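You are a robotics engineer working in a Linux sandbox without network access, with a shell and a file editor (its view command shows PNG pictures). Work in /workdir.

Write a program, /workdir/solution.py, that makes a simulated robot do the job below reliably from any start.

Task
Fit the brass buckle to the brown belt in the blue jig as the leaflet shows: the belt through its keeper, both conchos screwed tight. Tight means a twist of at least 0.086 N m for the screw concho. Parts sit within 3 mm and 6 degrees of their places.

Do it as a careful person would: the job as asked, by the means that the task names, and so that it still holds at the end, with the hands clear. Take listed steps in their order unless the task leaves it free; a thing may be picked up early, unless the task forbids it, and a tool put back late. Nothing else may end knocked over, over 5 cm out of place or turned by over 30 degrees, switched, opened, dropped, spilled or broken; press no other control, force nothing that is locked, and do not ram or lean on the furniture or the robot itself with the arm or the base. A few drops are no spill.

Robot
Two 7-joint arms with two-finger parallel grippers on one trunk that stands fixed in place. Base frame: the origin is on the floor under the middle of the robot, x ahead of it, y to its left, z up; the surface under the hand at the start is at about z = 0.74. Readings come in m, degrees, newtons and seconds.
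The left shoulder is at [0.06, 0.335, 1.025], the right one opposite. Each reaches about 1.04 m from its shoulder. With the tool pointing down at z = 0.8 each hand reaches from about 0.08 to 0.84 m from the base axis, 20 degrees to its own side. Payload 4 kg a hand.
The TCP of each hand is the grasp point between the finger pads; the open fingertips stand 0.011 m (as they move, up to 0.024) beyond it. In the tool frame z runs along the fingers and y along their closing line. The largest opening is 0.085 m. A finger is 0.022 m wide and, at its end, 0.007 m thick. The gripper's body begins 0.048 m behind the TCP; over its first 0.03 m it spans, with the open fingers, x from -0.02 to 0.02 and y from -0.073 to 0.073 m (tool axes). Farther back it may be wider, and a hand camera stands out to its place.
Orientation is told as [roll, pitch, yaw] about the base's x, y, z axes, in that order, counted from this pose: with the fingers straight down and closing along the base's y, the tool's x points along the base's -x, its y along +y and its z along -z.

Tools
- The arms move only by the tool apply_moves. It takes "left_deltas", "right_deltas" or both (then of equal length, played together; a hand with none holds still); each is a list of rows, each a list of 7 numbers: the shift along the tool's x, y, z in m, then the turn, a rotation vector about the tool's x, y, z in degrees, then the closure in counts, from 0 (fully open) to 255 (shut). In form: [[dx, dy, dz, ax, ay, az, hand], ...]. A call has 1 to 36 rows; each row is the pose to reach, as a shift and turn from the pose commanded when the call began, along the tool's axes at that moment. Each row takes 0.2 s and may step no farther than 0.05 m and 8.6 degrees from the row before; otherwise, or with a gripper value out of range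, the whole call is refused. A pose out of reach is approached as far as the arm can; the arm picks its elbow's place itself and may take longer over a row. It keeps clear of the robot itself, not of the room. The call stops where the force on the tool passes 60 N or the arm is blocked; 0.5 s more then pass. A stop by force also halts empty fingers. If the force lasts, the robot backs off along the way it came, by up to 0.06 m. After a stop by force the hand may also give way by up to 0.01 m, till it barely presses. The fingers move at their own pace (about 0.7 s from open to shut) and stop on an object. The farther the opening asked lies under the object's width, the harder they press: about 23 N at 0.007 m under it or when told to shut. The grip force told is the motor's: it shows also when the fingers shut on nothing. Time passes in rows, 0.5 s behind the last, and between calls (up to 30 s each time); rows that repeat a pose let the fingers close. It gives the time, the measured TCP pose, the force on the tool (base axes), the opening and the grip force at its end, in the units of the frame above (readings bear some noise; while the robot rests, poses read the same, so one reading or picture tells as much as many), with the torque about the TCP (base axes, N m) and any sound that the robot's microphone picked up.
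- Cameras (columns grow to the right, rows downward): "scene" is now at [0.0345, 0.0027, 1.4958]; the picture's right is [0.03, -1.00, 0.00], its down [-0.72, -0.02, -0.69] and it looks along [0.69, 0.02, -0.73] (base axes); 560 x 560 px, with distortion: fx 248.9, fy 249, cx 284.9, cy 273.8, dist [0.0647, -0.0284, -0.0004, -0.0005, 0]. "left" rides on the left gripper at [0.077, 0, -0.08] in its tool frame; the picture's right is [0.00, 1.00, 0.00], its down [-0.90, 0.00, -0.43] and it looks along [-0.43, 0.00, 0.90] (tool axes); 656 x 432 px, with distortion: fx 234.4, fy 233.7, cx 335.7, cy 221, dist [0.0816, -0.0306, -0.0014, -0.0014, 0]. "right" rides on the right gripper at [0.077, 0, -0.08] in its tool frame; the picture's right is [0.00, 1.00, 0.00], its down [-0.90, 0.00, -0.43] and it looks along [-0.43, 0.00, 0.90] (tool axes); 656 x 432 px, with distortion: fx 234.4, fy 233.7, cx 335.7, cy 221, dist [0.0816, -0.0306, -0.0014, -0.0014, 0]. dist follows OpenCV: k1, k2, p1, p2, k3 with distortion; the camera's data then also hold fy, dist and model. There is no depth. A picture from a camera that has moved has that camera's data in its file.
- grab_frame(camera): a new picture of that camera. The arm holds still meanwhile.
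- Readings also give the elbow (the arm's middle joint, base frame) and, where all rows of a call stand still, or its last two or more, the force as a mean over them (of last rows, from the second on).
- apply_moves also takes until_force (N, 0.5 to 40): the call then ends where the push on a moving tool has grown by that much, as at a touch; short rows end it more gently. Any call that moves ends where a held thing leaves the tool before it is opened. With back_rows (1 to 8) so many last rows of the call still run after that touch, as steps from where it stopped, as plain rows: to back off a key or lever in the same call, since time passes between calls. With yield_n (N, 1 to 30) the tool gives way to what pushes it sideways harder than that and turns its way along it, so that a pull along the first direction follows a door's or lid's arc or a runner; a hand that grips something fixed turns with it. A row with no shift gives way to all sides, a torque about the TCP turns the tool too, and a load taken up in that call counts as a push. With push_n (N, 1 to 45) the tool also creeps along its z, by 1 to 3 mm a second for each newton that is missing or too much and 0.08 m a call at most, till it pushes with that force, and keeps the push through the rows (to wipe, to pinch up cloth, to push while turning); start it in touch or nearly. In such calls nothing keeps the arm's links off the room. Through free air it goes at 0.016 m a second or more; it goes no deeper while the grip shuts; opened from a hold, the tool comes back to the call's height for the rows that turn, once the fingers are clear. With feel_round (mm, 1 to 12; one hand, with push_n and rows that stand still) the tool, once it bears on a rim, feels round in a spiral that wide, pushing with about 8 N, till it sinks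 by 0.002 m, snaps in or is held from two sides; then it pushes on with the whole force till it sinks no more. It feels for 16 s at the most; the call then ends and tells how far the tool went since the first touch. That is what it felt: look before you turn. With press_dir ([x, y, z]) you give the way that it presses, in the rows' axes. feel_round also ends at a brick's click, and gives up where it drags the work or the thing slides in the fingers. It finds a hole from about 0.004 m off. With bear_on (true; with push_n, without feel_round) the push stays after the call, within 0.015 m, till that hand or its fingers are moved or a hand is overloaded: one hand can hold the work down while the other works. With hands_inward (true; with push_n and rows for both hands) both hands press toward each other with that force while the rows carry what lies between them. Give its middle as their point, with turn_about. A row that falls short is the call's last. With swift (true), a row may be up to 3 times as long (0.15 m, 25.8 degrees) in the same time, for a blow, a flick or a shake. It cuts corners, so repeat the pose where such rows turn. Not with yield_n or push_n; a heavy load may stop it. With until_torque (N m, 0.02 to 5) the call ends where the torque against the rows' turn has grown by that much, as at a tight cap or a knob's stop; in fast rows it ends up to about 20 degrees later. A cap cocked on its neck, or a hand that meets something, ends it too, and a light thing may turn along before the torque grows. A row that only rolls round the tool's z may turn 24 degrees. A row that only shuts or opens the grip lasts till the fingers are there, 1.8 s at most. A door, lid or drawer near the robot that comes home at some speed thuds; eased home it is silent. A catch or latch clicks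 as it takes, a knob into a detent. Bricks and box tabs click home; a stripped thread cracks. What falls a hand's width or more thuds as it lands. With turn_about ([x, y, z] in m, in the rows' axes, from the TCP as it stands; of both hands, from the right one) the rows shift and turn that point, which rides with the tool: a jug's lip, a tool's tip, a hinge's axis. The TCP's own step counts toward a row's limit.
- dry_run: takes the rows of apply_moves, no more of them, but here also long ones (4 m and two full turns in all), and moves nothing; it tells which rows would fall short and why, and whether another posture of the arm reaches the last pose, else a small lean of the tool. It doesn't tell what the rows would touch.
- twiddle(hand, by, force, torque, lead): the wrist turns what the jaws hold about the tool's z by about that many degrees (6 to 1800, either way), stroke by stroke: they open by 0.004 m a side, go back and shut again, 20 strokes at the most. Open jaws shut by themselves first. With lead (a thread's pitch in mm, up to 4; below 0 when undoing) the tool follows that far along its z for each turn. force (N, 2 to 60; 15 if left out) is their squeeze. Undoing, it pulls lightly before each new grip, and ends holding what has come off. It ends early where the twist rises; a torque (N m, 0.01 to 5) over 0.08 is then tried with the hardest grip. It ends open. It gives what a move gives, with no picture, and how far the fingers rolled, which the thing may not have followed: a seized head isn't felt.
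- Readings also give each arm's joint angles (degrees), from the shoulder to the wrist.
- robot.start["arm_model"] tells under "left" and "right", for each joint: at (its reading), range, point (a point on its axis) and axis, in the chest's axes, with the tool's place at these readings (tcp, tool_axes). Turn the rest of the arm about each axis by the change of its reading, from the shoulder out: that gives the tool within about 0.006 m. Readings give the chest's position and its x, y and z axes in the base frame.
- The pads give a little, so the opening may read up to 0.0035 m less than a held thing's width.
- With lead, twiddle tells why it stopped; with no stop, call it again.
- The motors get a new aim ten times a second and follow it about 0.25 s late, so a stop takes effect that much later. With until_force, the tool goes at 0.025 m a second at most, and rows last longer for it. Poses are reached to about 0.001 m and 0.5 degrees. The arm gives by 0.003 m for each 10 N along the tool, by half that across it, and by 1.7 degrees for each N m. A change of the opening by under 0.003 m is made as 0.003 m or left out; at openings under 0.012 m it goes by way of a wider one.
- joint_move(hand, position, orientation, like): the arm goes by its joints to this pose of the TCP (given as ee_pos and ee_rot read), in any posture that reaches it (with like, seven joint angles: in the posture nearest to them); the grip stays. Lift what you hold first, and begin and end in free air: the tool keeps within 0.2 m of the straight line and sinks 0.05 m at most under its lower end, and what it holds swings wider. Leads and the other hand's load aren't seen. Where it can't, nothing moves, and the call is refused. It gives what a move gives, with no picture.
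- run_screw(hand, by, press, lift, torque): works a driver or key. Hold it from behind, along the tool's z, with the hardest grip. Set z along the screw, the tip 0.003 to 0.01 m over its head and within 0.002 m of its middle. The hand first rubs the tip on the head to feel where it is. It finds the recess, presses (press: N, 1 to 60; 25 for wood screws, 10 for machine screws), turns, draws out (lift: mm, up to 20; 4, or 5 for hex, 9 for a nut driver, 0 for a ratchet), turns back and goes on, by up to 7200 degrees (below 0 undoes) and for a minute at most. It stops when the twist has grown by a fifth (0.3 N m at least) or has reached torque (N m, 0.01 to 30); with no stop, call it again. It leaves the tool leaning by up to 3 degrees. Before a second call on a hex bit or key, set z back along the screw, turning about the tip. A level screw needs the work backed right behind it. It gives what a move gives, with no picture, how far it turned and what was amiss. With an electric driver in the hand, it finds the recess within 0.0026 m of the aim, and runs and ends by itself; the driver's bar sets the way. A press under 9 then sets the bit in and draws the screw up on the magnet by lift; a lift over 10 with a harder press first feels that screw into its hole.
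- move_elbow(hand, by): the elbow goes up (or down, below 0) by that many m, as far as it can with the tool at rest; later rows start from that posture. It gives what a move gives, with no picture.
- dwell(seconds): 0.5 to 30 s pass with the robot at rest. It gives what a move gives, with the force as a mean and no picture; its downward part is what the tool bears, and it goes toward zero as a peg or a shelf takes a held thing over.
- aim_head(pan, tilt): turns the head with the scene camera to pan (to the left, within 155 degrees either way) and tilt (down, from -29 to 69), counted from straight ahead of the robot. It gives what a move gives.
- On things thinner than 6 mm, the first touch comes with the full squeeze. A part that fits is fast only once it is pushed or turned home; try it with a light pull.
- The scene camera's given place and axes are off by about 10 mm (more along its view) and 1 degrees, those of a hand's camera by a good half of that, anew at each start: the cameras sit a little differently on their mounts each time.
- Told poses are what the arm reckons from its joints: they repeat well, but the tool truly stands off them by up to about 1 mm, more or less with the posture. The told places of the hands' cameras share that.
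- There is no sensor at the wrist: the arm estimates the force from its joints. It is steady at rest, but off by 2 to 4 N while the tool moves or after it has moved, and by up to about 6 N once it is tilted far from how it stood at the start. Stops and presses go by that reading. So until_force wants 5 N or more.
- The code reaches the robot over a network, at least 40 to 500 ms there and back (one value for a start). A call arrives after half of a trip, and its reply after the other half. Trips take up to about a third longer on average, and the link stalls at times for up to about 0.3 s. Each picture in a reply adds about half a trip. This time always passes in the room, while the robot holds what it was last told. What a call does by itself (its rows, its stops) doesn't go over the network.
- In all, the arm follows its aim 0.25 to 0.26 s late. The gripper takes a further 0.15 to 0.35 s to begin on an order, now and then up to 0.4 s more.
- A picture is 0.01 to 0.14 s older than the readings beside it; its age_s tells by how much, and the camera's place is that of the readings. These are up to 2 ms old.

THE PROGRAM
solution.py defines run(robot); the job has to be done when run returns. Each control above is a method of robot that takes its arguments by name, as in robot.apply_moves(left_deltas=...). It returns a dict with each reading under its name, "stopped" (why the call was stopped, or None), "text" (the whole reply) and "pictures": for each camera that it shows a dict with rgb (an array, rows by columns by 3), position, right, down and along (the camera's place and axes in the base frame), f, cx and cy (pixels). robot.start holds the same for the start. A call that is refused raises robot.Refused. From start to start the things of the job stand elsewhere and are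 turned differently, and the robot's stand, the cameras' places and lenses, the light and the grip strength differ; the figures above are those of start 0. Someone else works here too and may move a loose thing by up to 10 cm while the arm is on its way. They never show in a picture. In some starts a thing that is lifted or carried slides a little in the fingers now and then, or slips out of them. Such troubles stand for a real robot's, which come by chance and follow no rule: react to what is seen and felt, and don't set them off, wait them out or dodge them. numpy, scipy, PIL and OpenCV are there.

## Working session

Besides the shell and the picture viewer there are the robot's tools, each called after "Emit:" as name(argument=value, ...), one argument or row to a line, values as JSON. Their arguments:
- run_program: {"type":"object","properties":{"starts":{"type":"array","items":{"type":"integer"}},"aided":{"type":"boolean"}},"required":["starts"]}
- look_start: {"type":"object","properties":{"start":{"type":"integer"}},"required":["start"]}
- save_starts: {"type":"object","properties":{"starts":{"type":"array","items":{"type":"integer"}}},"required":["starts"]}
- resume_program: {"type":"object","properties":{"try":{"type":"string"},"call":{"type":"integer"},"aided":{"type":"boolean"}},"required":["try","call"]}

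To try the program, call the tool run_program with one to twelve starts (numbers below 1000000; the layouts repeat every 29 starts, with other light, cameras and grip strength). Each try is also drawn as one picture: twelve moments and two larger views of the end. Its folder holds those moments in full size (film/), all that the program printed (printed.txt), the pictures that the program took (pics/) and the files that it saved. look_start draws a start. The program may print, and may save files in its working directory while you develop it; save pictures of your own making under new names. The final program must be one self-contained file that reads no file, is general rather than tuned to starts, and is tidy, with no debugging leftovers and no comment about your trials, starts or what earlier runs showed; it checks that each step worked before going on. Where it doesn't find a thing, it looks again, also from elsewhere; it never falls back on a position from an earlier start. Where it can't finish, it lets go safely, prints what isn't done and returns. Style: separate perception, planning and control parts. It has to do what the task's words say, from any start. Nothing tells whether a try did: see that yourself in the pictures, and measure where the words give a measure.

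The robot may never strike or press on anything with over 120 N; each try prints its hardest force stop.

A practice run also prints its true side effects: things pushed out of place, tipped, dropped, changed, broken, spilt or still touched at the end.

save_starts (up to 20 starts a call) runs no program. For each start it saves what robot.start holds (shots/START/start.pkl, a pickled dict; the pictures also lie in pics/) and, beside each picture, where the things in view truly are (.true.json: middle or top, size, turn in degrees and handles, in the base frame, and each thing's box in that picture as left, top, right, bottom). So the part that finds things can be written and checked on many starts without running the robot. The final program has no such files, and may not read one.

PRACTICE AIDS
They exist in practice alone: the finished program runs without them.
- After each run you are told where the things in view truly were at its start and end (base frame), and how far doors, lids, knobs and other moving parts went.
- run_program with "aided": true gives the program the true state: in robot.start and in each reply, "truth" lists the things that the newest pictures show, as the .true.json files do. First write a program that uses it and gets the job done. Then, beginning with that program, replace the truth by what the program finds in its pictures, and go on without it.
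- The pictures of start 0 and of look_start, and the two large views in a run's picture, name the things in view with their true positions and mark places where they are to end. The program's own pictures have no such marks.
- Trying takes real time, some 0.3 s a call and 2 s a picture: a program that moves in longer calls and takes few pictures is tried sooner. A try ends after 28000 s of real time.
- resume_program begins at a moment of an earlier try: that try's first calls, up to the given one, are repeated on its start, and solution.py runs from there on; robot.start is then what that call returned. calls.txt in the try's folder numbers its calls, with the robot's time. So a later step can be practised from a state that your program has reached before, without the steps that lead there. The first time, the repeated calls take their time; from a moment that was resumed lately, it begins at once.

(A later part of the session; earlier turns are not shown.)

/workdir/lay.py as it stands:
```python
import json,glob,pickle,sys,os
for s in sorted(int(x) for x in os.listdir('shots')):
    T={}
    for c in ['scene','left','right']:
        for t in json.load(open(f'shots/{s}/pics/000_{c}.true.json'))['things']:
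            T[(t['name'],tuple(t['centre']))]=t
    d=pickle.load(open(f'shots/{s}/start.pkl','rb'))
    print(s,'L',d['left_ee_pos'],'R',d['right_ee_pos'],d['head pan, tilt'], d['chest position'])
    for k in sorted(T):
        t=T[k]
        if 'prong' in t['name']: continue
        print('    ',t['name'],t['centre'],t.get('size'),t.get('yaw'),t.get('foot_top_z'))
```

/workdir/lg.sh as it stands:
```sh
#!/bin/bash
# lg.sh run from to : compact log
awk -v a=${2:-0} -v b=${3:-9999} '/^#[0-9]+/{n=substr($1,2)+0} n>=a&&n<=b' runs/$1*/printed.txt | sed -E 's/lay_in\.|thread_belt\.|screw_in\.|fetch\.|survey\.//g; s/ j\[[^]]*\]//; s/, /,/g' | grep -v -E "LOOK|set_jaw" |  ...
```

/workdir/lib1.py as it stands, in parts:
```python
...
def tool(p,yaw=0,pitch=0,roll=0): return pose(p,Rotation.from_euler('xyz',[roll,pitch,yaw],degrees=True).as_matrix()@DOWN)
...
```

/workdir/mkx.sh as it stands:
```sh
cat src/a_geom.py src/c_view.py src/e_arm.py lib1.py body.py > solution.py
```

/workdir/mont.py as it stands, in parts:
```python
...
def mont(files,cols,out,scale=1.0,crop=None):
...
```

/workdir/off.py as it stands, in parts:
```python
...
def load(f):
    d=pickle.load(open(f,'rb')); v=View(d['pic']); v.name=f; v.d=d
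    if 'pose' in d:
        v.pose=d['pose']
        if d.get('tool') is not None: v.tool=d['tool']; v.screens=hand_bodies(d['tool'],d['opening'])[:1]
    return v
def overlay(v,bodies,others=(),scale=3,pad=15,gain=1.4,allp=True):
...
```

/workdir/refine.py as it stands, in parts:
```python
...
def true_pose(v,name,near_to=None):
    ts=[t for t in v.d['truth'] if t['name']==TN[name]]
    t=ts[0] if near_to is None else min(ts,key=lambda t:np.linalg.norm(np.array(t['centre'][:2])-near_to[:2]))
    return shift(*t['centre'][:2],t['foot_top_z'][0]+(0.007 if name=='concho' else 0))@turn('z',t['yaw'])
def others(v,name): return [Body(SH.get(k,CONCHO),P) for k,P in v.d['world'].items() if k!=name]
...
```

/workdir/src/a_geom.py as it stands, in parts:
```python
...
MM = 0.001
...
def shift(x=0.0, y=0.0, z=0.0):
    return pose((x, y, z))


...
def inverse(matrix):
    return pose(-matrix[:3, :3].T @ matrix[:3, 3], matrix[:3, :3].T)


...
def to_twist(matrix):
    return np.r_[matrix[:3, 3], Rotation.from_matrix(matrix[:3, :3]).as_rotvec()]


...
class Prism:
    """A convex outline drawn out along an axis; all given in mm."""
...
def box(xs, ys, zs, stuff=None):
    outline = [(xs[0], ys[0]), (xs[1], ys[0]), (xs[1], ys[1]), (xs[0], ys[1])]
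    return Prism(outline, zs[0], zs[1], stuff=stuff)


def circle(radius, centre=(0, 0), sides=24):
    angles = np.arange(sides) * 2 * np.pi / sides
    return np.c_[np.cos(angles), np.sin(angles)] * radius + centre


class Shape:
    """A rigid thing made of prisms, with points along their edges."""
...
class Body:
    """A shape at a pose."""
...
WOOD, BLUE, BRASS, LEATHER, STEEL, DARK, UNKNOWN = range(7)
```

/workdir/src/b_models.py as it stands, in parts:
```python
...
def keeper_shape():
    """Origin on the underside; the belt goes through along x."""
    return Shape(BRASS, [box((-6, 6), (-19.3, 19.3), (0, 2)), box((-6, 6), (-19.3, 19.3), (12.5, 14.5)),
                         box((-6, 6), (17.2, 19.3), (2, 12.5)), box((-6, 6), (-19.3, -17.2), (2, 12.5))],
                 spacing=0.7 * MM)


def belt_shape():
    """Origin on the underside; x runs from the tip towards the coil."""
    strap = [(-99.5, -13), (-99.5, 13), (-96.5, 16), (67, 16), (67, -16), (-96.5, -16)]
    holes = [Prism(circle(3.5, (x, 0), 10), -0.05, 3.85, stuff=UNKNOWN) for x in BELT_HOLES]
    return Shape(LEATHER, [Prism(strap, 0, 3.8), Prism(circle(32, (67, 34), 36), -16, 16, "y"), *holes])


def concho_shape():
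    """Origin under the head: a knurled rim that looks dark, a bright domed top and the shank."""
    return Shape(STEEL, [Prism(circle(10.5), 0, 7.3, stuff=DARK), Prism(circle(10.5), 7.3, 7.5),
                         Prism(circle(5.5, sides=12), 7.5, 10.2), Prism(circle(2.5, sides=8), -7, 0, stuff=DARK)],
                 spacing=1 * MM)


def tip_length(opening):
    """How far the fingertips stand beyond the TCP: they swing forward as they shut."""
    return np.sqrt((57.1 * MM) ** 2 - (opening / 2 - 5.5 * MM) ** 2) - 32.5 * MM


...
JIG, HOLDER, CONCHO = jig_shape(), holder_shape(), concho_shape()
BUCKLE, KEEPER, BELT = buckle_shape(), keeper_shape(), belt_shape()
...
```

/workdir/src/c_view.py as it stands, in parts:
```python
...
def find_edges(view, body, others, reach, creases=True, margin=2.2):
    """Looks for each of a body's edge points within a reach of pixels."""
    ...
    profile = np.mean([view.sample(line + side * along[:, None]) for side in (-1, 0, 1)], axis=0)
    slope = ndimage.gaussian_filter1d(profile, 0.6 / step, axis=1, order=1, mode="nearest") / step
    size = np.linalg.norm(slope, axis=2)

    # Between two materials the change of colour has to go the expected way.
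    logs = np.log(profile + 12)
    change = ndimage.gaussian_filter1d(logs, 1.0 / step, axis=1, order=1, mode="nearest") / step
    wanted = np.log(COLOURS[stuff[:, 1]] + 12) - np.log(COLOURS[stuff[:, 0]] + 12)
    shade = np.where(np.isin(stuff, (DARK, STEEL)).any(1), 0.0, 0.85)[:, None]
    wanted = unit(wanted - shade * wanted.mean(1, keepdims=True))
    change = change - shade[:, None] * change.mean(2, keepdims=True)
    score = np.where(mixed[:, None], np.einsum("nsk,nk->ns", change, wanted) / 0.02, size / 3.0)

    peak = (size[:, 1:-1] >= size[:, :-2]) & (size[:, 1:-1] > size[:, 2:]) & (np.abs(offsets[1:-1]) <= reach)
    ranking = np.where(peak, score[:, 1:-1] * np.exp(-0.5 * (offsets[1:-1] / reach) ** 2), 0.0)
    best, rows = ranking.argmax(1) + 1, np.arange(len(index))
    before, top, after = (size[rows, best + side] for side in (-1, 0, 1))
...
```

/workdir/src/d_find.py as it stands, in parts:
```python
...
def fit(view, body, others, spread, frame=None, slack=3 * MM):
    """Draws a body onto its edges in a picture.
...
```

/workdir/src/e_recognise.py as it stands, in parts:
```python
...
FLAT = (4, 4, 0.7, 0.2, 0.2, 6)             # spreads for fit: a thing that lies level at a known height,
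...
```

```bash
cd /workdir && ls; ls runs; cat runs/017_start0/calls.txt | cut -c1-120 | head -130; ./lg.sh 017 45 120
```

```text
body.py
cal0.py
cam.py
crop.py
dbg.py
fithold.py
fitjig.py
fitparts.py
jig.pkl
jig2.pkl
jig3.pkl
lay.py
lg.sh
lib0.py
lib1.py
m0.npy
mk.py
mkx.sh
mont.py
off.py
old
ov.py
pics
refine.py
runs
shots
solution.py
src
start0
t.py
t2.pkl
t2.py
t3.py
t4.py
t5.py
t6.py
t7.py
up.py
v
002_start1
003_start0
004_start0
005_start1
006_start0
007_start0
008_start0
009_start0
010_start0
011_start0
012_start0
013_start0
014_start0
015_start0
016_start0
017_start0
1 7.8 s apply_moves
2 9.1 s apply_moves
3 16.9 s apply_moves
4 18.1 s apply_moves
5 19.2 s aim_head
6 19.6 s grab_frame
7 24.4 s apply_moves
8 24.6 s grab_frame
9 30.1 s apply_moves
10 30.3 s grab_frame
11 34.3 s apply_moves
12 34.5 s grab_frame
13 42.3 s apply_moves
14 42.4 s grab_frame
15 46.7 s apply_moves
16 46.8 s grab_frame
17 52.7 s apply_moves
18 57.4 s apply_moves
19 57.5 s grab_frame
20 63.4 s apply_moves
21 63.5 s grab_frame
22 67.7 s apply_moves
23 67.8 s grab_frame
24 75.6 s apply_moves
25 75.7 s grab_frame
26 79.8 s apply_moves
27 79.9 s grab_frame
28 81.5 s apply_moves
29 84.0 s apply_moves
30 84.2 s grab_frame
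31 87.5 s apply_moves
32 87.6 s grab_frame
33 89.0 s apply_moves
34 91.7 s apply_moves
35 93.6 s apply_moves
36 95.4 s apply_moves
37 95.5 s grab_frame
38 100.2 s apply_moves
39 100.3 s grab_frame
40 103.5 s apply_moves
41 103.6 s grab_frame
42 108.2 s apply_moves
43 111.0 s apply_moves
44 113.0 s apply_moves
45 113.1 s grab_frame
46 119.7 s apply_moves
47 119.8 s grab_frame
48 123.5 s apply_moves
49 123.6 s grab_frame
50 124.9 s apply_moves
51 127.4 s apply_moves
52 129.4 s apply_moves
53 131.2 s apply_moves
54 131.4 s grab_frame
55 136.7 s apply_moves
56 136.8 s grab_frame
57 138.8 s apply_moves
58 138.9 s grab_frame
59 140.6 s apply_moves
60 144.2 s apply_moves
61 145.4 s apply_moves
62 147.4 s apply_moves
63 147.6 s grab_frame
64 154.3 s apply_moves
65 158.1 s apply_moves
66 158.2 s grab_frame
67 158.8 s grab_frame
68 160.6 s apply_moves
69 164.3 s apply_moves
70 164.4 s grab_frame
71 167.0 s apply_moves
72 167.1 s grab_frame
73 168.3 s apply_moves
74 173.8 s apply_moves
75 175.7 s apply_moves
76 177.5 s apply_moves
77 177.6 s grab_frame
78 182.2 s apply_moves
79 182.3 s grab_frame
80 184.3 s apply_moves
81 184.5 s grab_frame
82 186.1 s apply_moves
83 189.1 s apply_moves
84 189.2 s grab_frame
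85 190.9 s apply_moves
86 193.3 s apply_moves
87 193.4 s grab_frame
88 195.2 s apply_moves
89 199.8 s apply_moves
90 199.9 s grab_frame
91 201.7 s apply_moves
92 205.9 s apply_moves
93 207.2 s apply_moves
94 209.2 s apply_moves
95 209.3 s grab_frame
96 216.5 s apply_moves
97 216.6 s grab_frame
98 218.2 s apply_moves
99 220.1 s apply_moves
100 221.5 s apply_moves
101 223.3 s apply_moves
102 223.4 s grab_frame
     fit  jig m0.91 c0.90 [705.8,1.1,739.9] h-89.9 t0.2 moved 0.2/0.1
     fit  buckle m0.95 c0.97 [706.1,51.8,758.7] h-89.9 t0.4 moved 0.8/0.6 | true [0.705,0.051] z0.76 h-90.0 t0
=== STEP after call 45; missing: 4
     plan keeper ('left',20,0,0.78,None)
#46 120s l pick.travel [656.4,274.2,867.0] [-0.3,19.8,-160.3] F[0.4,1.8,1.3] o55.6/0
     search keeper 0.87 [663.0,276.1,740.0] h10.7 t0.0;
     fit  keeper m0.84 c0.88 [663.8,277.0,739.8] h11.2 t0.0 moved 1.2/0.5 | true [0.662,0.275] z0.74 h11.0 t0
     plan keeper ('left',12,0,0.87,None)
#48 124s l pick.travel [662.0,276.7,796.1] [0.1,12.1,-168.8] F[-0.1,-0.2,0.6] o55.6/0
     fit  keeper m0.75 c0.90 [662.5,275.9,737.9] h12.2 t0.1 moved 2.8/1.0 | true [0.662,0.275] z0.74 h11.0 t0
#50 125s l pick.move [661.0,275.8,796.1] [0.1,12.1,-167.8] F[-0.2,-1.0,1.5] o55.6/0
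#51 127s l pick.take.feel [660.1,275.8,771.5] [0.1,12.1,-167.8] F[-0.1,0.0,0.6] o55.6/0
#53 131s l pick.take.move [660.6,276.3,790.0] [0.1,12.1,-167.8] F[0.0,0.6,1.3] o38.4/23
     fit  keeper m0.84 c0.95 [661.4,278.5,756.3] h11.8 t5.1 moved 2.6/5.2 | true [0.662,0.276] z0.758 h12.0 t0
#55 137s l carry.travel [703.9,-33.5,814.6] [0.0,17.3,90.6] F[1.9,-0.3,-0.4] o38.4/22
     fit  keeper m0.92 c0.94 [704.2,-37.4,780.7] h-89.5 t1.4 moved 1.9/1.3 | true [0.703,-0.039] z0.783 h-90.0 t5
     fit  jig m0.86 c0.93 [705.4,0.7,740.0] h-89.9 t0.2 moved 0.5/0.2
#57 139s l line_up.move [705.2,-34.5,803.3] [-0.3,15.5,90.0] F[1.9,-2.0,-1.3] o38.4/22
     fit  keeper m0.96 c0.94 [705.3,-37.4,768.6] h-90.0 t0.8 moved 0.8/1.3 | true [0.705,-0.039] z0.771 h-90.0 t3
     fit  jig m0.83 c0.95 [705.3,0.8,739.9] h-89.9 t0.2 moved 0.2/0.1
#59 141s l line_up.move [704.9,-36.2,804.2] [-0.2,14.7,90.1] F[1.9,-1.7,-1.0] o38.4/23
#60 144s l lower.feel [705.7,-35.4,795.5] [-0.2,14.7,90.1] F[1.8,-1.0,0.2] o38.4/23 stopped in row 15 (left hand): force
#62 147s l inspect.move [706.1,-35.8,830.9] [-0.3,14.8,90.0] F[0.3,0.6,0.3] o47.6/0
     fit  jig m0.92 c0.90 [705.7,0.9,740.1] h-89.9 t0.3 moved 0.4/0.2
     fit  keeper m0.88 c0.95 [705.6,-36.2,758.3] h-89.9 t1.3 moved 3.1/1.1 | true [0.705,-0.039] z0.761 h-90.0 t15
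=== STEP after call 63; missing: 3
#64 154s l find_conchos.hunt.view_of.use.park.travel [400.1,560.5,998.7] [0.2,-0.1,-145.0] F[0.5,-1.0,0.8] o47.6/0
#65 158s r find_conchos.hunt.view_of.travel [619.5,-254.2,859.5] [0.1,19.9,-172.1] F[0.6,0.9,1.7] o85.2/0
     search holder 0.66 [704.5,-239.9,740.0] h89.4 t0.0;
     fit  holder m0.89 c0.70 [703.9,-239.9,740.2] h90.4 t0.1 moved 0.6/1.0
     fit  concho m0.88 c1.00 [704.0,-214.0,756.1] h90.4 t0.0 moved 0.2/0.0 | true [0.705,-0.214] z0.749 h-90.0 t0
     fit  concho m0.88 c1.00 [704.2,-265.7,756.0] h90.4 t0.0 moved 0.3/0.0 | true [0.705,-0.266] z0.749 h-90.0 t0
     plan belt ('right',33,180,2.3,None)
#69 164s r pick.travel [483.6,-104.1,869.1] [0.2,33.3,-110.9] F[2.0,-0.1,0.9] o50.4/0
     search belt 0.89 [509.7,-33.5,740.0] h-110.6 t0.0;
     fit  belt m0.95 c0.95 [509.8,-33.0,739.4] h-110.2 t0.1 moved 0.8/0.4 | true [0.511,-0.033] z0.74 h-110.0 t0
     plan belt ('right',33,180,2.26,None)
#71 167s r pick.travel [484.1,-102.0,849.6] [-0.4,33.0,-110.3] F[0.8,1.4,0.8] o50.4/0
     fit  belt m0.95 c0.95 [509.9,-32.9,739.3] h-110.1 t0.0 moved 0.7/0.1 | true [0.511,-0.033] z0.74 h-110.0 t0
#73 168s r pick.move [484.7,-101.5,849.7] [0.2,32.9,-110.1] F[1.8,1.0,1.3] o50.4/0
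#74 174s r pick.take.feel [485.3,-101.8,783.3] [0.2,32.9,-110.1] F[0.7,0.8,0.9] o50.1/0
#76 178s r pick.take.move [485.3,-102.0,801.6] [0.2,32.8,-110.1] F[2.6,0.8,-0.4] o32.0/23
     fit  belt m0.91 c0.93 [510.2,-33.2,757.5] h-110.1 t0.1 moved 0.6/0.3 | true [0.511,-0.033] z0.758 h-110.0 t0
#78 182s r carry.travel [705.8,-223.5,838.1] [0.4,29.0,-89.8] F[1.4,0.3,0.3] o32.0/22
     fit  belt m0.88 c0.90 [705.8,-153.3,788.7] h-90.0 t3.8 moved 0.6/0.1 | true [0.706,-0.151] z0.783 h-90.0 t4
     fit  jig m0.90 c0.90 [703.8,1.1,739.6] h-89.8 t0.3 moved 2.0/0.1
#80 184s r line_up.move [704.2,-223.3,823.8] [0.6,28.5,-89.3] F[1.6,0.5,-0.1] o32.0/23
     fit  belt m0.88 c0.90 [703.7,-153.5,773.9] h-89.5 t4.3 moved 0.2/0.1 | true [0.704,-0.151] z0.767 h-90.0 t4
     fit  jig m0.91 c0.91 [703.7,1.2,739.6] h-89.8 t0.2 moved 0.2/0.1
#82 186s r line_up.move [704.4,-224.5,822.6] [0.5,28.5,-89.8] F[1.4,0.0,0.5] o32.0/23
#83 189s r feel [704.7,-192.8,816.4] [0.7,30.7,-89.6] F[1.7,0.5,0.5] o32.0/23
     fit  belt m0.90 c0.91 [704.5,-121.2,769.0] h-89.9 t2.1 moved 0.3/0.0 | true [0.705,-0.12] z0.766 h-90.0 t2
     fit  jig m0.96 c0.93 [703.7,1.1,739.4] h-89.8 t0.3 moved 0.2/0.1
#85 191s r line_up.move [704.7,-192.7,816.1] [0.7,30.7,-89.6] F[1.7,0.6,0.5] o32.0/23
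#86 193s r feel [703.7,-170.0,811.8] [0.4,32.2,-89.7] F[2.5,-0.5,0.8] o32.0/23
     fit  belt m0.95 c0.90 [703.4,-97.4,766.4] h-89.8 t0.5 moved 0.3/0.1 | true [0.704,-0.097] z0.766 h-90.0 t1
     fit  jig m0.93 c0.92 [703.8,1.1,739.4] h-89.8 t0.2 moved 0.1/0.0
#88 195s r line_up.move [704.8,-169.9,811.9] [0.4,31.6,-89.7] F[2.6,0.5,0.5] o32.0/23
#89 200s r feel [704.0,-112.9,808.7] [0.3,32.5,-89.7] F[2.7,0.2,0.4] o32.0/22
     fit  belt m0.97 c0.91 [703.4,-40.3,764.1] h-89.7 t0.2 moved 0.5/0.2 | true [0.704,-0.04] z0.764 h-90.0 t0
     fit  jig m0.93 c0.91 [703.9,0.6,739.6] h-89.8 t0.2 moved 0.6/0.0
#91 202s r line_up.move [704.7,-113.5,809.6] [0.3,32.5,-89.7] F[2.0,-0.1,-0.9] o32.0/23
#92 206s r feel [704.6,-102.2,808.0] [0.3,32.5,-89.7] F[2.2,-0.1,0.0] o32.0/22 stopped in row 18 (right hand): force
#94 209s r inspect.move [704.8,-101.2,843.8] [0.3,32.5,-89.7] F[2.3,1.2,0.7] o41.6/0
     fit  jig m0.93 c0.87 [703.8,0.5,740.0] h-89.8 t0.3 moved 0.4/0.1
     fit  belt m0.91 c0.94 [703.9,-30.0,761.4] h-89.6 t1.0 moved 2.4/0.7 | true [0.705,-0.029] z0.764 h-90.0 t0
=== STEP after call 95; missing: 2
     plan concho ('right',18,10,80,-20,0.4)
#96 216s r travel [700.8,-214.8,805.6] [0.0,17.9,-169.7] F[0.5,1.4,1.1] o41.6/0
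     fit  holder m0.80 c0.78 [704.4,-240.2,739.7] h90.6 t0.2 moved 0.6/0.3
     fit  concho m0.79 c0.95 [704.3,-213.8,755.8] h10.2 t0.0 moved 0.5/0.0 | true [0.705,-0.214] z0.749 h-90.0 t0
#98 218s r move [701.2,-214.9,798.4] [0.0,17.9,-169.6] F[-0.1,0.4,2.3] o41.6/0
#99 220s r take.feel [701.3,-214.2,783.9] [0.0,17.9,-169.6] F[1.5,0.7,1.2] o41.6/0
#101 223s r take.move [700.9,-213.8,802.0] [0.0,17.9,-170.0] F[-0.5,-0.1,1.3] o21.6/22
     FAIL concho m0.35 c0.20 [704.0,-213.1,772.8] h9.9 t5.2 moved 1.4/5.3 | true [0.705,-0.213] z0.767 h-90.0 t0
     FAIL concho m0.22 c0.14 [719.6,-210.0,805.5] h10.0 t15.7 moved 35.1/15.8 | true [0.705,-0.213] z0.767 h-90.0 t0
     FAIL concho m0.22 c0.16 [719.0,-209.8,806.1] h10.0 t16.6 moved 34.8/9.8 | true [0.705,-0.213] z0.767 h-90.0 t0
     FAIL concho m0.24 c0.14 [708.9,-213.4,797.6] h11.3 t47.1 moved 23.9/54.2 | true [0.705,-0.213] z0.767 h-90.0 t0
     FAIL concho m0.34 c0.17 [717.7,-209.7,804.6] h9.1 t16.9 moved 32.1/2.5 | true [0.705,-0.213] z0.767 h-90.0 t0
     FAIL concho m0.25 c0.15 [705.8,-214.0,788.0] h10.1 t52.6 moved 14.0/37.5 | true [0.705,-0.213] z0.767 h-90.0 t0
Traceback (most recent call last):
  File "solution.py",line 1535,in run
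    job.run()
    ~~~~~~~^^
  File "solution.py",line 1442,in run
    step()
    ~~~~^^
  File "solution.py",line 1390,in screw_in
    self.take(name,concho.pose @ grip.tool,grip.width)
    ~~~~~~~~~^^^^^^^^^^^^^^^^^^^^^^^^^^^^^^^^^^^^^^^^^^^
  File "solution.py",line 1236,in take
    self.check_load(name)
    ~~~~~~~~~~~~~~~^^^^^^
  File "solution.py",line 1220,in check_load
    raise Trouble(f"the {name} is not between the fingers as it should be")
<run_path>.Trouble: the first concho is not between the fingers as it should be

MISSING ['the first concho is not screwed tight','the second concho is not screwed tight']
```

```bash
cd /workdir && cat ov.py refine.py t7.py; cat crop.py mont.py; python3 lay.py | head -60
```

```text
"ov.py run:n:name[,name] ... overlays of the believed poses"
from refine import *
ims=[]
for a in sys.argv[2:]:
    r,n,names=a.split(':'); v=load(glob.glob(f'runs/{r}*/v{int(n):03d}.pkl')[0]); d=v.d; B=[]
    if names=='':
        ims.append(np.clip(v.rgb*1.3,0,255).astype(np.uint8)[:,:,::-1]); continue
    for k in names.split(','):
        if k.startswith('+'): B.append(Body(SH.get(k[1:],CONCHO),d['tool']@d['load']))
        else: B.append(Body(SH.get(k,CONCHO),d['world'][{'c0':'first concho','c1':'second concho'}.get(k,k)]))
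    sc=int(sys.argv[1]); ims.append(overlay(v,B,scale=sc,pad=22))
mont(ims,min(len(ims),4 if max(i.shape[1] for i in ims)<500 else 2),'v/m.png')
from off import *
def refine(make,params,free,items,reaches=(2.5,2.5,2,2,1.5,1.5,1.5),psig=1.5):
    "items: dicts view, pose, others, sig(6) ; pose prior stays at the first pose"
    p0=dict(params)
    for it in items: it['t']=np.zeros(6)
    n=len(free)+6*len(items)
    for reach in reaches:
        sh=make(params); D=[]
        for f in free:
            for e in (1e-4,-1e-4):
                q=dict(params); q[f]+=e; pts=make(q).points
                if pts.shape==sh.points.shape: D.append((pts-sh.points)/e); break
            else: raise Exception(f)
        D=np.array(D); H=np.zeros((n,n)); g=np.zeros(n)
        for i,it in enumerate(items):
            v=it['view']; P=it['pose']@from_twist(it['t']); e=find_edges(v,Body(sh,P),[*v.screens,*it['others']],reach)
            T=inverse(v.pose)@P; X=sh.points[e.index]; Xc=apply(T,X); r=e.errors(Xc)
            G=e.planes/np.linalg.norm(Xc,axis=1,keepdims=True)@T[:3,:3]
            J=np.zeros((len(r),n)); J[:,:len(free)]=np.einsum('fnk,nk->nf',D[:,e.index],G)
            o=len(free)+6*i; J[:,o:o+6]=np.c_[G,np.cross(X,G)]
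            w=e.weights/(1+(r/(0.3*reach))**2)/0.5**2/max(1,len(r)/100)
            H+=J.T@(J*w[:,None]); g+=J.T@(w*r); it['m']=(np.abs(r)<0.9).sum()/max(e.expected,1)
        sig=np.r_[[psig]*len(free),np.concatenate([np.array(it['sig'])/U for it in items])]
        x=np.r_[[params[f]-p0[f] for f in free],np.concatenate([it['t'] for it in items])]
        A=H+np.diag(sig**-2.); dx=-np.linalg.solve(A,g+x/sig**2); sd=np.sqrt(np.diag(np.linalg.inv(A)))
        for j,f in enumerate(free): params[f]+=dx[j]
        for i,it in enumerate(items): it['t']+=dx[len(free)+6*i:][:6]
    print('  '.join(f'{f}={params[f]:.2f}({sd[j]:.2f})' for j,f in enumerate(free)))
    print('match',[round(float(it['m']),2) for it in items])
    return make(params)
SH=dict(jig=JIG,holder=HOLDER,buckle=BUCKLE,keeper=KEEPER,belt=BELT)
TN=dict(buckle='brass buckle',keeper='belt keeper',belt='drilled belt strap',concho='screw concho')
def true_pose(v,name,near_to=None):
    ts=[t for t in v.d['truth'] if t['name']==TN[name]]
    t=ts[0] if near_to is None else min(ts,key=lambda t:np.linalg.norm(np.array(t['centre'][:2])-near_to[:2]))
    return shift(*t['centre'][:2],t['foot_top_z'][0]+(0.007 if name=='concho' else 0))@turn('z',t['yaw'])
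def others(v,name): return [Body(SH.get(k,CONCHO),P) for k,P in v.d['world'].items() if k!=name]
def old_views(pattern,key):
    mounts=pickle.load(open('jig3.pkl','rb'))[2]; out=[]
    for f in sorted(glob.glob(pattern)):
        v=load(f); v.pose=v.told@mounts[key]; v.screens=[Body(hand_shape(85),v.told@inverse(CAM_IN_TOOL))]; out.append(v)
    return out
from refine import *
def make(p):
    L,w,h,t,i,b=(p[k] for k in 'L w h t i b'.split())
    return Shape(BRASS,[box((-w,w),(-L,L),(p['z'],b)),box((-w,w),(-L,L),(h-t,h)),box((-w,w),(i,L),(b,h-t)),box((-w,w),(-L,-i),(b,h-t))],spacing=0.7*MM)
P=dict(L=19.03,w=5.9,h=14.2,t=1.9,i=17.2,b=2.05,z=0.1)
items=[]
for f in (47,49,54):
    v=load(f'runs/017_start0/v{f:03d}.pkl'); items.append(dict(view=v,pose=true_pose(v,'keeper'),others=others(v,'keeper'),sig=(0.7,0.7,0.4,0.2,0.2,0.6)))
for f,t in ((56,5.2),(58,3.4)):
    v=load(f'runs/017_start0/v{f:03d}.pkl'); v0=load('runs/017_start0/v054.pkl'); inh=inverse(v0.tool)@true_pose(v0,'keeper')
    items.append(dict(view=v,pose=v.tool@inh,others=others(v,'keeper'),sig=(0.7,0.7,0.4,0.2,0.2,0.6)))
for f in (84,87,90,95):
    v=load(f'runs/017_start0/v{f:03d}.pkl'); print(f,[t for t in v.d['truth'] if t['name']=='belt keeper'])
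for v in old_views('runs/005_start1/snap_k*.pkl','1l'):
    items.append(dict(view=v,pose=shift(0.571,0.377,0.74)@turn('z',123),others=[],sig=(0.7,0.7,0.4,0.2,0.2,0.6)))
for v in old_views('runs/004_start0/snap_k*.pkl','0r'):
    items.append(dict(view=v,pose=shift(0.662,0.275,0.74)@turn('z',11),others=[],sig=(0.7,0.7,0.4,0.2,0.2,0.6)))
keep=[]
for it in items:
    f=fit(it['view'],Body(KEEPER,it['pose']),it['others'],(2,2,0.1,0.1,0.1,1)); print(round(f.match,2),(to_twist(inverse(it['pose'])@f.pose)*U).round(1),(to_twist(inverse(it['pose'])@fit(it['view'],Body(KEEPER,it['pose']),it['others'],LOOSE).pose)*U).round(1))
    if f.match>0.4: keep.append(it)
sh=refine(make,P,list(P),keep)
for it in keep:
    f=fit(it['view'],Body(sh,it['pose']),it['others'],(2,2,0.1,0.1,0.1,1)); print(round(f.match,2),(to_twist(inverse(it['pose'])@f.pose)*U).round(1),(to_twist(inverse(it['pose'])@fit(it['view'],Body(sh,it['pose']),it['others'],LOOSE).pose)*U).round(1))
"crop.py scale half file x y z(jig frame mm) ..."
from refine import *
def crop(v,p,half=45,scale=5,gain=1.5):
    c=v.project(p)[0].astype(int); im=cv2.getRectSubPix(v.rgb,(2*half,2*half),(float(c[0]),float(c[1])))
    return np.clip(cv2.resize(im,None,fx=scale,fy=scale,interpolation=cv2.INTER_CUBIC)*gain,0,255).astype(np.uint8)[:,:,::-1]
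import sys,cv2,numpy as np
def mont(files,cols,out,scale=1.0,crop=None):
    ims=[]
    for f in files:
        im=cv2.imread(f) if isinstance(f,str) else f
        if crop: im=im[crop[1]:crop[3],crop[0]:crop[2]]
        ims.append(cv2.resize(im,None,fx=scale,fy=scale,interpolation=cv2.INTER_CUBIC if scale>1 else cv2.INTER_AREA))
    h=max(i.shape[0] for i in ims);w=max(i.shape[1] for i in ims)
    rows=(len(ims)+cols-1)//cols
    M=np.zeros((rows*h,cols*w,3),np.uint8)
    for k,i in enumerate(ims):
        M[(k//cols)*h:(k//cols)*h+i.shape[0],(k%cols)*w:(k%cols)*w+i.shape[1]]=i
    cv2.imwrite(out,M)
if __name__=='__main__':
    mont(sys.argv[4:],int(sys.argv[2]),sys.argv[1],float(sys.argv[3]))
0 L [0.4329, 0.1565, 1.0697] R [0.4249, -0.1753, 1.0754] [1.7, 46.5] [0.0, 0.0001, 1.0247]
     belt keeper [0.662, 0.275, 0.747] [0.012, 0.039, 0.015] 11.0 [0.74, 0.754]
     brass buckle [0.561, 0.2, 0.744] [0.136, 0.046, 0.009] -167.0 [0.74, 0.749]
     drilled belt strap [0.511, -0.033, 0.773] [0.199, 0.032, 0.066] -110.0 [0.74, 0.806]
     screw concho [0.705, -0.266, 0.758] [0.022, 0.022, 0.018] -90.0 [0.749, 0.767]
     screw concho [0.705, -0.214, 0.758] [0.022, 0.022, 0.018] -90.0 [0.749, 0.767]
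1 L [0.413, 0.2022, 1.0845] R [0.5244, -0.1414, 0.9995] [16.3, 63.0] [0.0001, 0.0, 1.0248]
     belt keeper [0.571, 0.377, 0.747] [0.012, 0.039, 0.015] 123.0 [0.74, 0.754]
     brass buckle [0.51, 0.246, 0.744] [0.136, 0.046, 0.009] 137.0 [0.74, 0.749]
     drilled belt strap [0.487, 0.052, 0.773] [0.199, 0.032, 0.066] -107.0 [0.74, 0.806]
     screw concho [0.655, -0.166, 0.758] [0.022, 0.022, 0.018] -90.0 [0.749, 0.767]
     screw concho [0.655, -0.114, 0.758] [0.022, 0.022, 0.018] -90.0 [0.749, 0.767]
2 L [0.4705, 0.5685, 1.0504] R [0.4897, -0.3911, 0.9841] [-2.7, 50.2] [-0.0001, -0.0002, 1.0249]
     belt keeper [0.718, 0.087, 0.747] [0.012, 0.039, 0.015] 38.0 [0.74, 0.754]
     brass buckle [0.568, 0.056, 0.744] [0.136, 0.046, 0.009] -41.0 [0.74, 0.749]
     drilled belt strap [0.565, -0.249, 0.773] [0.199, 0.032, 0.066] -111.0 [0.74, 0.806]
     drive punch [0.77, 0.395, 0.782] [0.01, 0.01, 0.072] -90.0 [0.746, 0.818]
     drive punch [0.77, 0.431, 0.782] [0.01, 0.01, 0.072] -90.0 [0.746, 0.818]
     drive punch [0.77, 0.467, 0.782] [0.01, 0.01, 0.072] -90.0 [0.746, 0.818]
     screw concho [0.705, -0.366, 0.758] [0.022, 0.022, 0.018] -90.0 [0.749, 0.767]
     screw concho [0.705, -0.314, 0.758] [0.022, 0.022, 0.018] -90.0 [0.749, 0.767]
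     stop pin [0.68, 0.445, 0.761] [0.016, 0.016, 0.028] -90.0 [0.747, 0.775]
     thumb nut [0.605, 0.375, 0.747] [0.026, 0.026, 0.014] -90.0 [0.74, 0.754]
     thumb nut [0.605, 0.45, 0.747] [0.026, 0.026, 0.014] -90.0 [0.74, 0.754]
3 L [0.5167, 0.169, 1.0369] R [0.4713, -0.2706, 1.0112] [4.3, 60.4] [0.0, -0.0001, 1.0247]
     belt keeper [0.583, 0.129, 0.747] [0.012, 0.039, 0.015] 67.0 [0.74, 0.754]
     brass buckle [0.788, 0.283, 0.744] [0.136, 0.046, 0.009] -172.0 [0.74, 0.749]
     drilled belt strap [0.561, -0.13, 0.773] [0.199, 0.032, 0.066] -124.0 [0.74, 0.806]
     drive punch [0.77, 0.423, 0.782] [0.01, 0.01, 0.072] -90.0 [0.746, 0.818]
     screw concho [0.705, -0.266, 0.758] [0.022, 0.022, 0.018] -90.0 [0.749, 0.767]
     screw concho [0.705, -0.214, 0.758] [0.022, 0.022, 0.018] -90.0 [0.749, 0.767]
     thumb nut [0.605, 0.475, 0.747] [0.026, 0.026, 0.014] -90.0 [0.74, 0.754]
4 L [0.5362, 0.0894, 0.9852] R [0.4685, -0.2764, 1.0278] [-5.4, 51.7] [-0.0002, 0.0, 1.0247]
     belt keeper [0.79, -0.019, 0.747] [0.012, 0.039, 0.015] -94.0 [0.74, 0.754]
     brass buckle [0.537, 0.115, 0.744] [0.136, 0.046, 0.009] -80.0 [0.74, 0.749]
     drilled belt strap [0.547, -0.123, 0.773] [0.199, 0.032, 0.066] -123.0 [0.74, 0.806]
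     screw concho [0.705, -0.266, 0.758] [0.022, 0.022, 0.018] -90.0 [0.749, 0.767]
     screw concho [0.705, -0.214, 0.758] [0.022, 0.022, 0.018] -90.0 [0.749, 0.767]
5 L [0.5021, 0.2069, 1.0023] R [0.5024, -0.2078, 1.0438] [11.6, 46.7] [-0.0001, -0.0001, 1.0248]
     belt keeper [0.592, 0.013, 0.747] [0.012, 0.039, 0.015] -21.0 [0.74, 0.754]
     brass buckle [0.642, 0.261, 0.744] [0.136, 0.046, 0.009] -13.0 [0.74, 0.749]
     drilled belt strap [0.606, -0.135, 0.773] [0.199, 0.032, 0.066] -88.0 [0.74, 0.806]
     drive punch [0.77, 0.473, 0.782] [0.01, 0.01, 0.072] -90.0 [0.746, 0.818]
     screw concho [0.705, -0.216, 0.758] [0.022, 0.022, 0.018] -90.0 [0.749, 0.767]
     screw concho [0.705, -0.164, 0.758] [0.022, 0.022, 0.018] -90.0 [0.749, 0.767]
     thumb nut [0.605, 0.525, 0.747] [0.026, 0.026, 0.014] -90.0 [0.74, 0.754]
6 L [0.4736, 0.266, 1.0635] R [0.5221, -0.1506, 0.987] [3.5, 42.9] [0.0, -0.0001, 1.0248]
     belt keeper [0.714, 0.263, 0.747] [0.012, 0.039, 0.015] 82.0 [0.74, 0.754]
     brass buckle [0.582, 0.287, 0.744] [0.136, 0.046, 0.009] -28.0 [0.74, 0.749]
     drilled belt strap [0.637, 0.077, 0.773] [0.199, 0.032, 0.066] -73.0 [0.74, 0.806]
     screw concho [0.755, -0.216, 0.758] [0.022, 0.022, 0.018] -90.0 [0.749, 0.767]
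     screw concho [0.755, -0.164, 0.758] [0.022, 0.022, 0.018] -90.0 [0.749, 0.767]
     thumb nut [0.655, 0.525, 0.747] [0.026, 0.026, 0.014] -90.0 [0.74, 0.754]
7 L [0.5005, 0.2124, 1.0073] R [0.4315, -0.1593, 1.0896] [-4.7, 51.6] [-0.0001, 0.0, 1.0248]
     belt keeper [0.675, 0.296, 0.747] [0.012, 0.039, 0.015] 88.0 [0.74, 0.754]
     brass buckle [0.556, 0.232, 0.744] [0.136, 0.046, 0.009] 147.0 [0.74, 0.749]
     drilled belt strap [0.564, -0.014, 0.773] [0.199, 0.032, 0.066] -81.0 [0.74, 0.806]
     drive punch [0.77, 0.473, 0.782] [0.01, 0.01, 0.072] -90.0 [0.746, 0.818]
     screw concho [0.705, -0.216, 0.758] [0.022, 0.022, 0.018] -90.0 [0.749, 0.767]
     screw concho [0.705, -0.164, 0.758] [0.022, 0.022, 0.018] -90.0 [0.749, 0.767]
```

```bash
cd /workdir && python3 - <<'E'
import re
p='src/b_models.py'; s=open(p).read()
a=s.index('    return Shape(BRASS, [box((-6, 6), (-19.3, 19.3), (0, 2))'); b=s.index('def belt_shape')
s=s[:a]+'''    bars = [box((-5.9, 5.9), (-19, 19), heights) for heights in ((0.1, 2.05), (12.25, 14.15))]
    ends = [box((-5.9, 5.9), sides, (2.05, 12.25)) for sides in ((17.05, 19), (-19, -17.05))]
    return Shape(BRASS, bars + ends, spacing=0.7 * MM)


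'''+s[b:]
open(p,'w').write(s)
E
python3 ov.py 5 017:54:+keeper 017:56:+keeper,jig 017:58:+keeper 017:63:keeper 017:102:+concho 017:97:c0 && python3 -c "
import cv2; print(cv2.imread('v/m.png').shape)"
```

```text
(5151, 1752, 3)
```

View /workdir/v/m.png

```text
read_image /workdir/v/m.png failed: ret.returncode=1, ret.stderr=b'convert: the picture is 1752x5151 pixels; each side may be at most 4096\n'
```

```bash
cd /workdir && python3 ov.py 5 017:54:+keeper 017:56:+keeper 017:58:+keeper 017:63:keeper 017:102:+concho 017:97:c0 && python3 -c "
import cv2; print(cv2.imread('v/m.png').shape)"
```

```text
(1317, 1166, 3)
```

View /workdir/v/m.png

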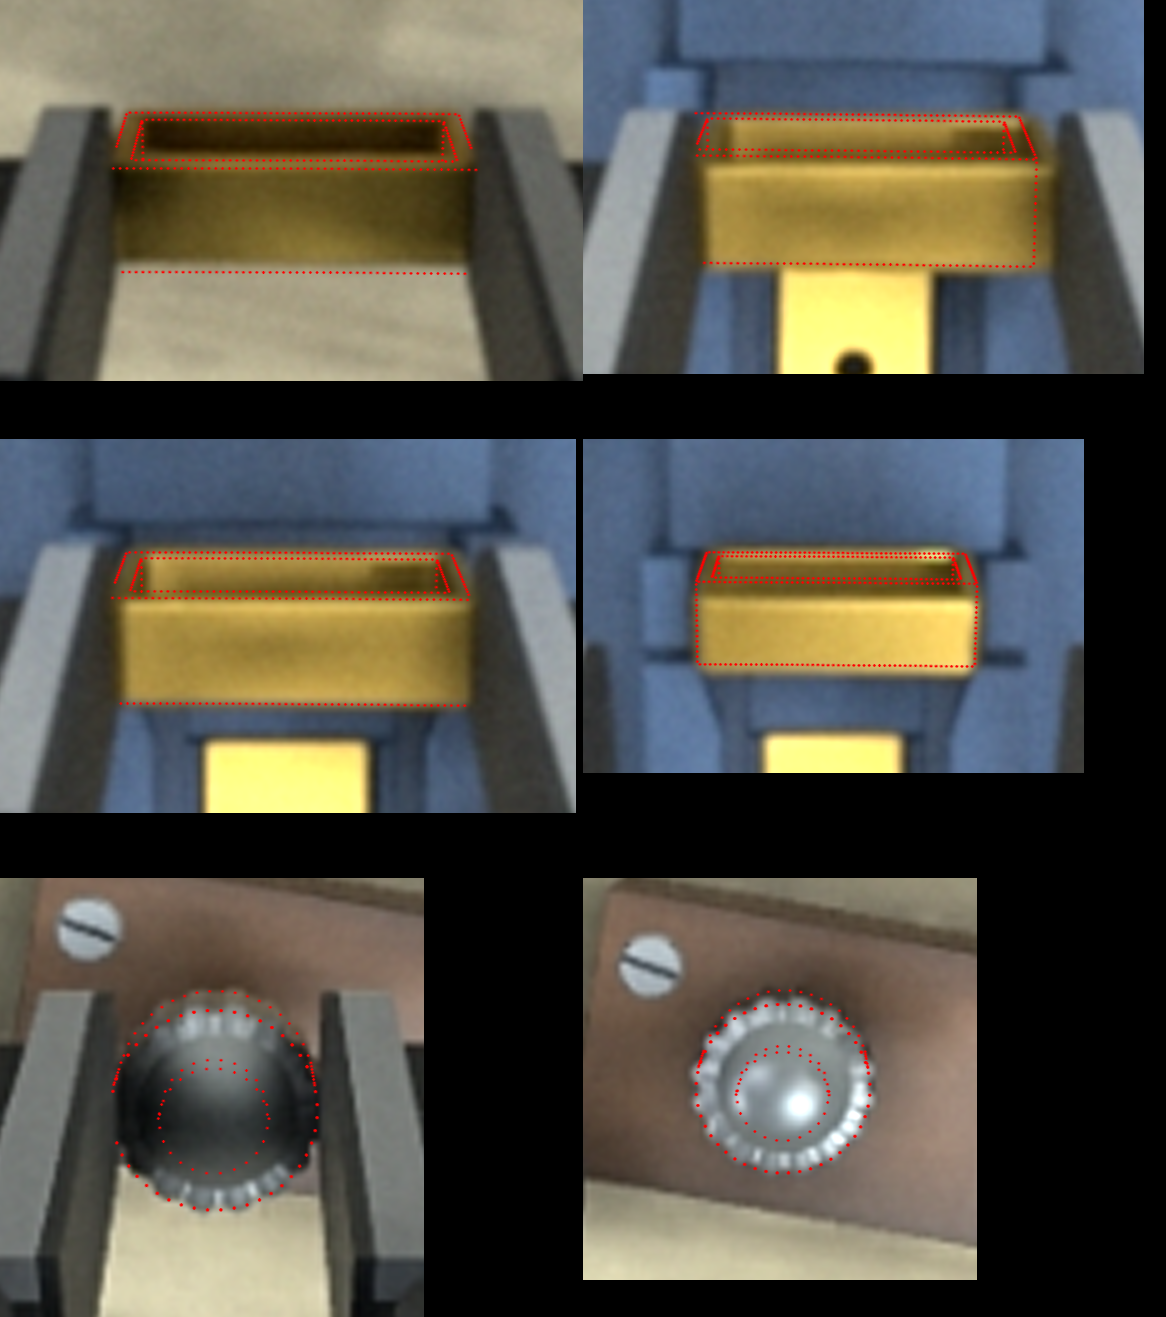

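```bash
cd /workdir && python3 - <<'E'
p='src/b_models.py'; s=open(p).read()
a=s.index('def concho_shape'); b=s.index('def tip_length')
s=s[:a]+'''def concho_shape():
    """Origin under the head.  The head's side mirrors what lies round it, so only its top is drawn."""
    return Shape(STEEL, [Prism(circle(10.6), 7.2, 7.5), Prism(circle(2.5, sides=8), -7, 7.2, stuff=UNKNOWN)],
                 spacing=1 * MM)


'''+s[b:]
open(p,'w').write(s)
p='src/c_view.py'; s=open(p).read()
s=s.replace("np.isin(stuff, (DARK, STEEL)).any(1)","(stuff == DARK).any(1)")
open(p,'w').write(s)
E
cat > t8.py <<'E'
from refine import *
SOLID=Shape(BRASS,[box((-5.9,5.9),(-19,19),(0.1,14.15))],spacing=0.7*MM)
def L(n): return load(f'runs/017_start0/v{n:03d}.pkl')
def show(tag,v,b,oth,spread,frame=None,ref=None):
    f=fit(v,b,oth,spread,frame); ref=b.pose if ref is None else ref
    e=find_edges(v,Body(b.shape,f.pose),[*v.screens,*oth],1.5)
    print(tag,round(f.match,2),e.expected,(to_twist(inverse(ref)@f.pose)*U).round(1)); return f
ims=[]
for n,k in ((67,0),(67,1),(97,0),(97,1)):
    v=L(n); P=shift(0.7043,(-0.214,-0.266)[k],0.756); oth=[Body(HOLDER,v.d['world']['holder'])]
    f=show(f'concho {n}',v,Body(CONCHO,P),oth,(2,2,0.2,.1,.1,.1)); ims.append(overlay(v,[Body(CONCHO,f.pose)],oth,5,allp=False))
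v=L(102); b=Body(CONCHO,v.tool@v.d['load']); pads=v.tool@shift(z=15*MM)
f=show('held concho',v,b,others(v,'first concho'),(1,0.25,0.7,0.2,0.6,0.5),pads); ims.append(overlay(v,[Body(CONCHO,f.pose)],others(v,'first concho'),5,allp=False))
inh=L(54).d['load']
for sh in (KEEPER,SOLID):
    for n in (54,56,58):
        v=L(n); b=Body(sh,v.tool@inh); pads=v.tool@shift(z=15*MM)
        f=show(f'keeper {n}',v,b,others(v,'keeper'),(1,0.25,0.7,0.2,0.6,0.5),pads)
        show(f'   wide',v,b,others(v,'keeper'),(5,0.3,3,0.3,6,0.5),pads)
        ims.append(overlay(v,[Body(sh,f.pose)],others(v,'keeper'),4,allp=False))
    for n in (47,49):
        v=L(n); show(f'table {n}',v,Body(sh,true_pose(v,'keeper')),others(v,'keeper'),FLAT)
mont(ims,4,'v/m.png')
E
python3 t8.py
```

```text
concho 67 1.0 70 [-0.3 -0.  -0.1 -0.   0.   0. ]
concho 67 1.0 70 [-0.1  0.3 -0.1  0.   0.   0. ]
concho 97 0.93 70 [ 0.1  0.2 -0.2  0.  -0.   0. ]
concho 97 0.89 38 [-0.2  0.5 -0.   0.  -0.  -0. ]
held concho 0.6 53 [-0.3 -0.3 -0.5 -0.  -0.2  0.1]
keeper 54 0.82 79 [ 0.4 -0.1 -0.7  0.   0.1 -0.3]
   wide 0.87 76 [ 0.3 -0.1  0.3 -0.1  3.5 -0.2]
keeper 56 0.93 75 [-0.2  0.2 -0.8  0.   0.5 -0. ]
   wide 0.93 76 [-0.3  0.2 -0.3  0.   2.9 -0.1]
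keeper 58 0.94 71 [ 0.1 -0.  -0.9 -0.   0.3 -0.3]
   wide 0.94 70 [-0.  -0.1 -0.8 -0.1  1.3 -0.2]
table 47 0.87 92 [ 2.1  1.4  0.2 -0.   0.   0. ]
table 49 0.77 135 [ 1.4  0.8 -0.1 -0.1  0.   1.2]
keeper 54 0.63 175 [-0.7  0.2 -1.7  0.   2.6 -0.2]
   wide 0.91 170 [-0.   0.   0.9 -0.   7.  -0.1]
keeper 56 0.99 169 [-0.3  0.1 -0.5  0.   2.   0.2]
   wide 0.99 170 [-0.3  0.2 -0.2  0.   3.   0.2]
keeper 58 1.0 165 [-0.3 -0.  -1.  -0.   1.9  0.1]
   wide 1.0 165 [-0.4 -0.  -1.  -0.1  2.6  0.1]
table 47 0.86 104 [ 1.9  1.1 -0.7 -0.   0.   0. ]
table 49 0.84 229 [ 0.5  1.1 -1.5 -0.   0.2  0.3]
```

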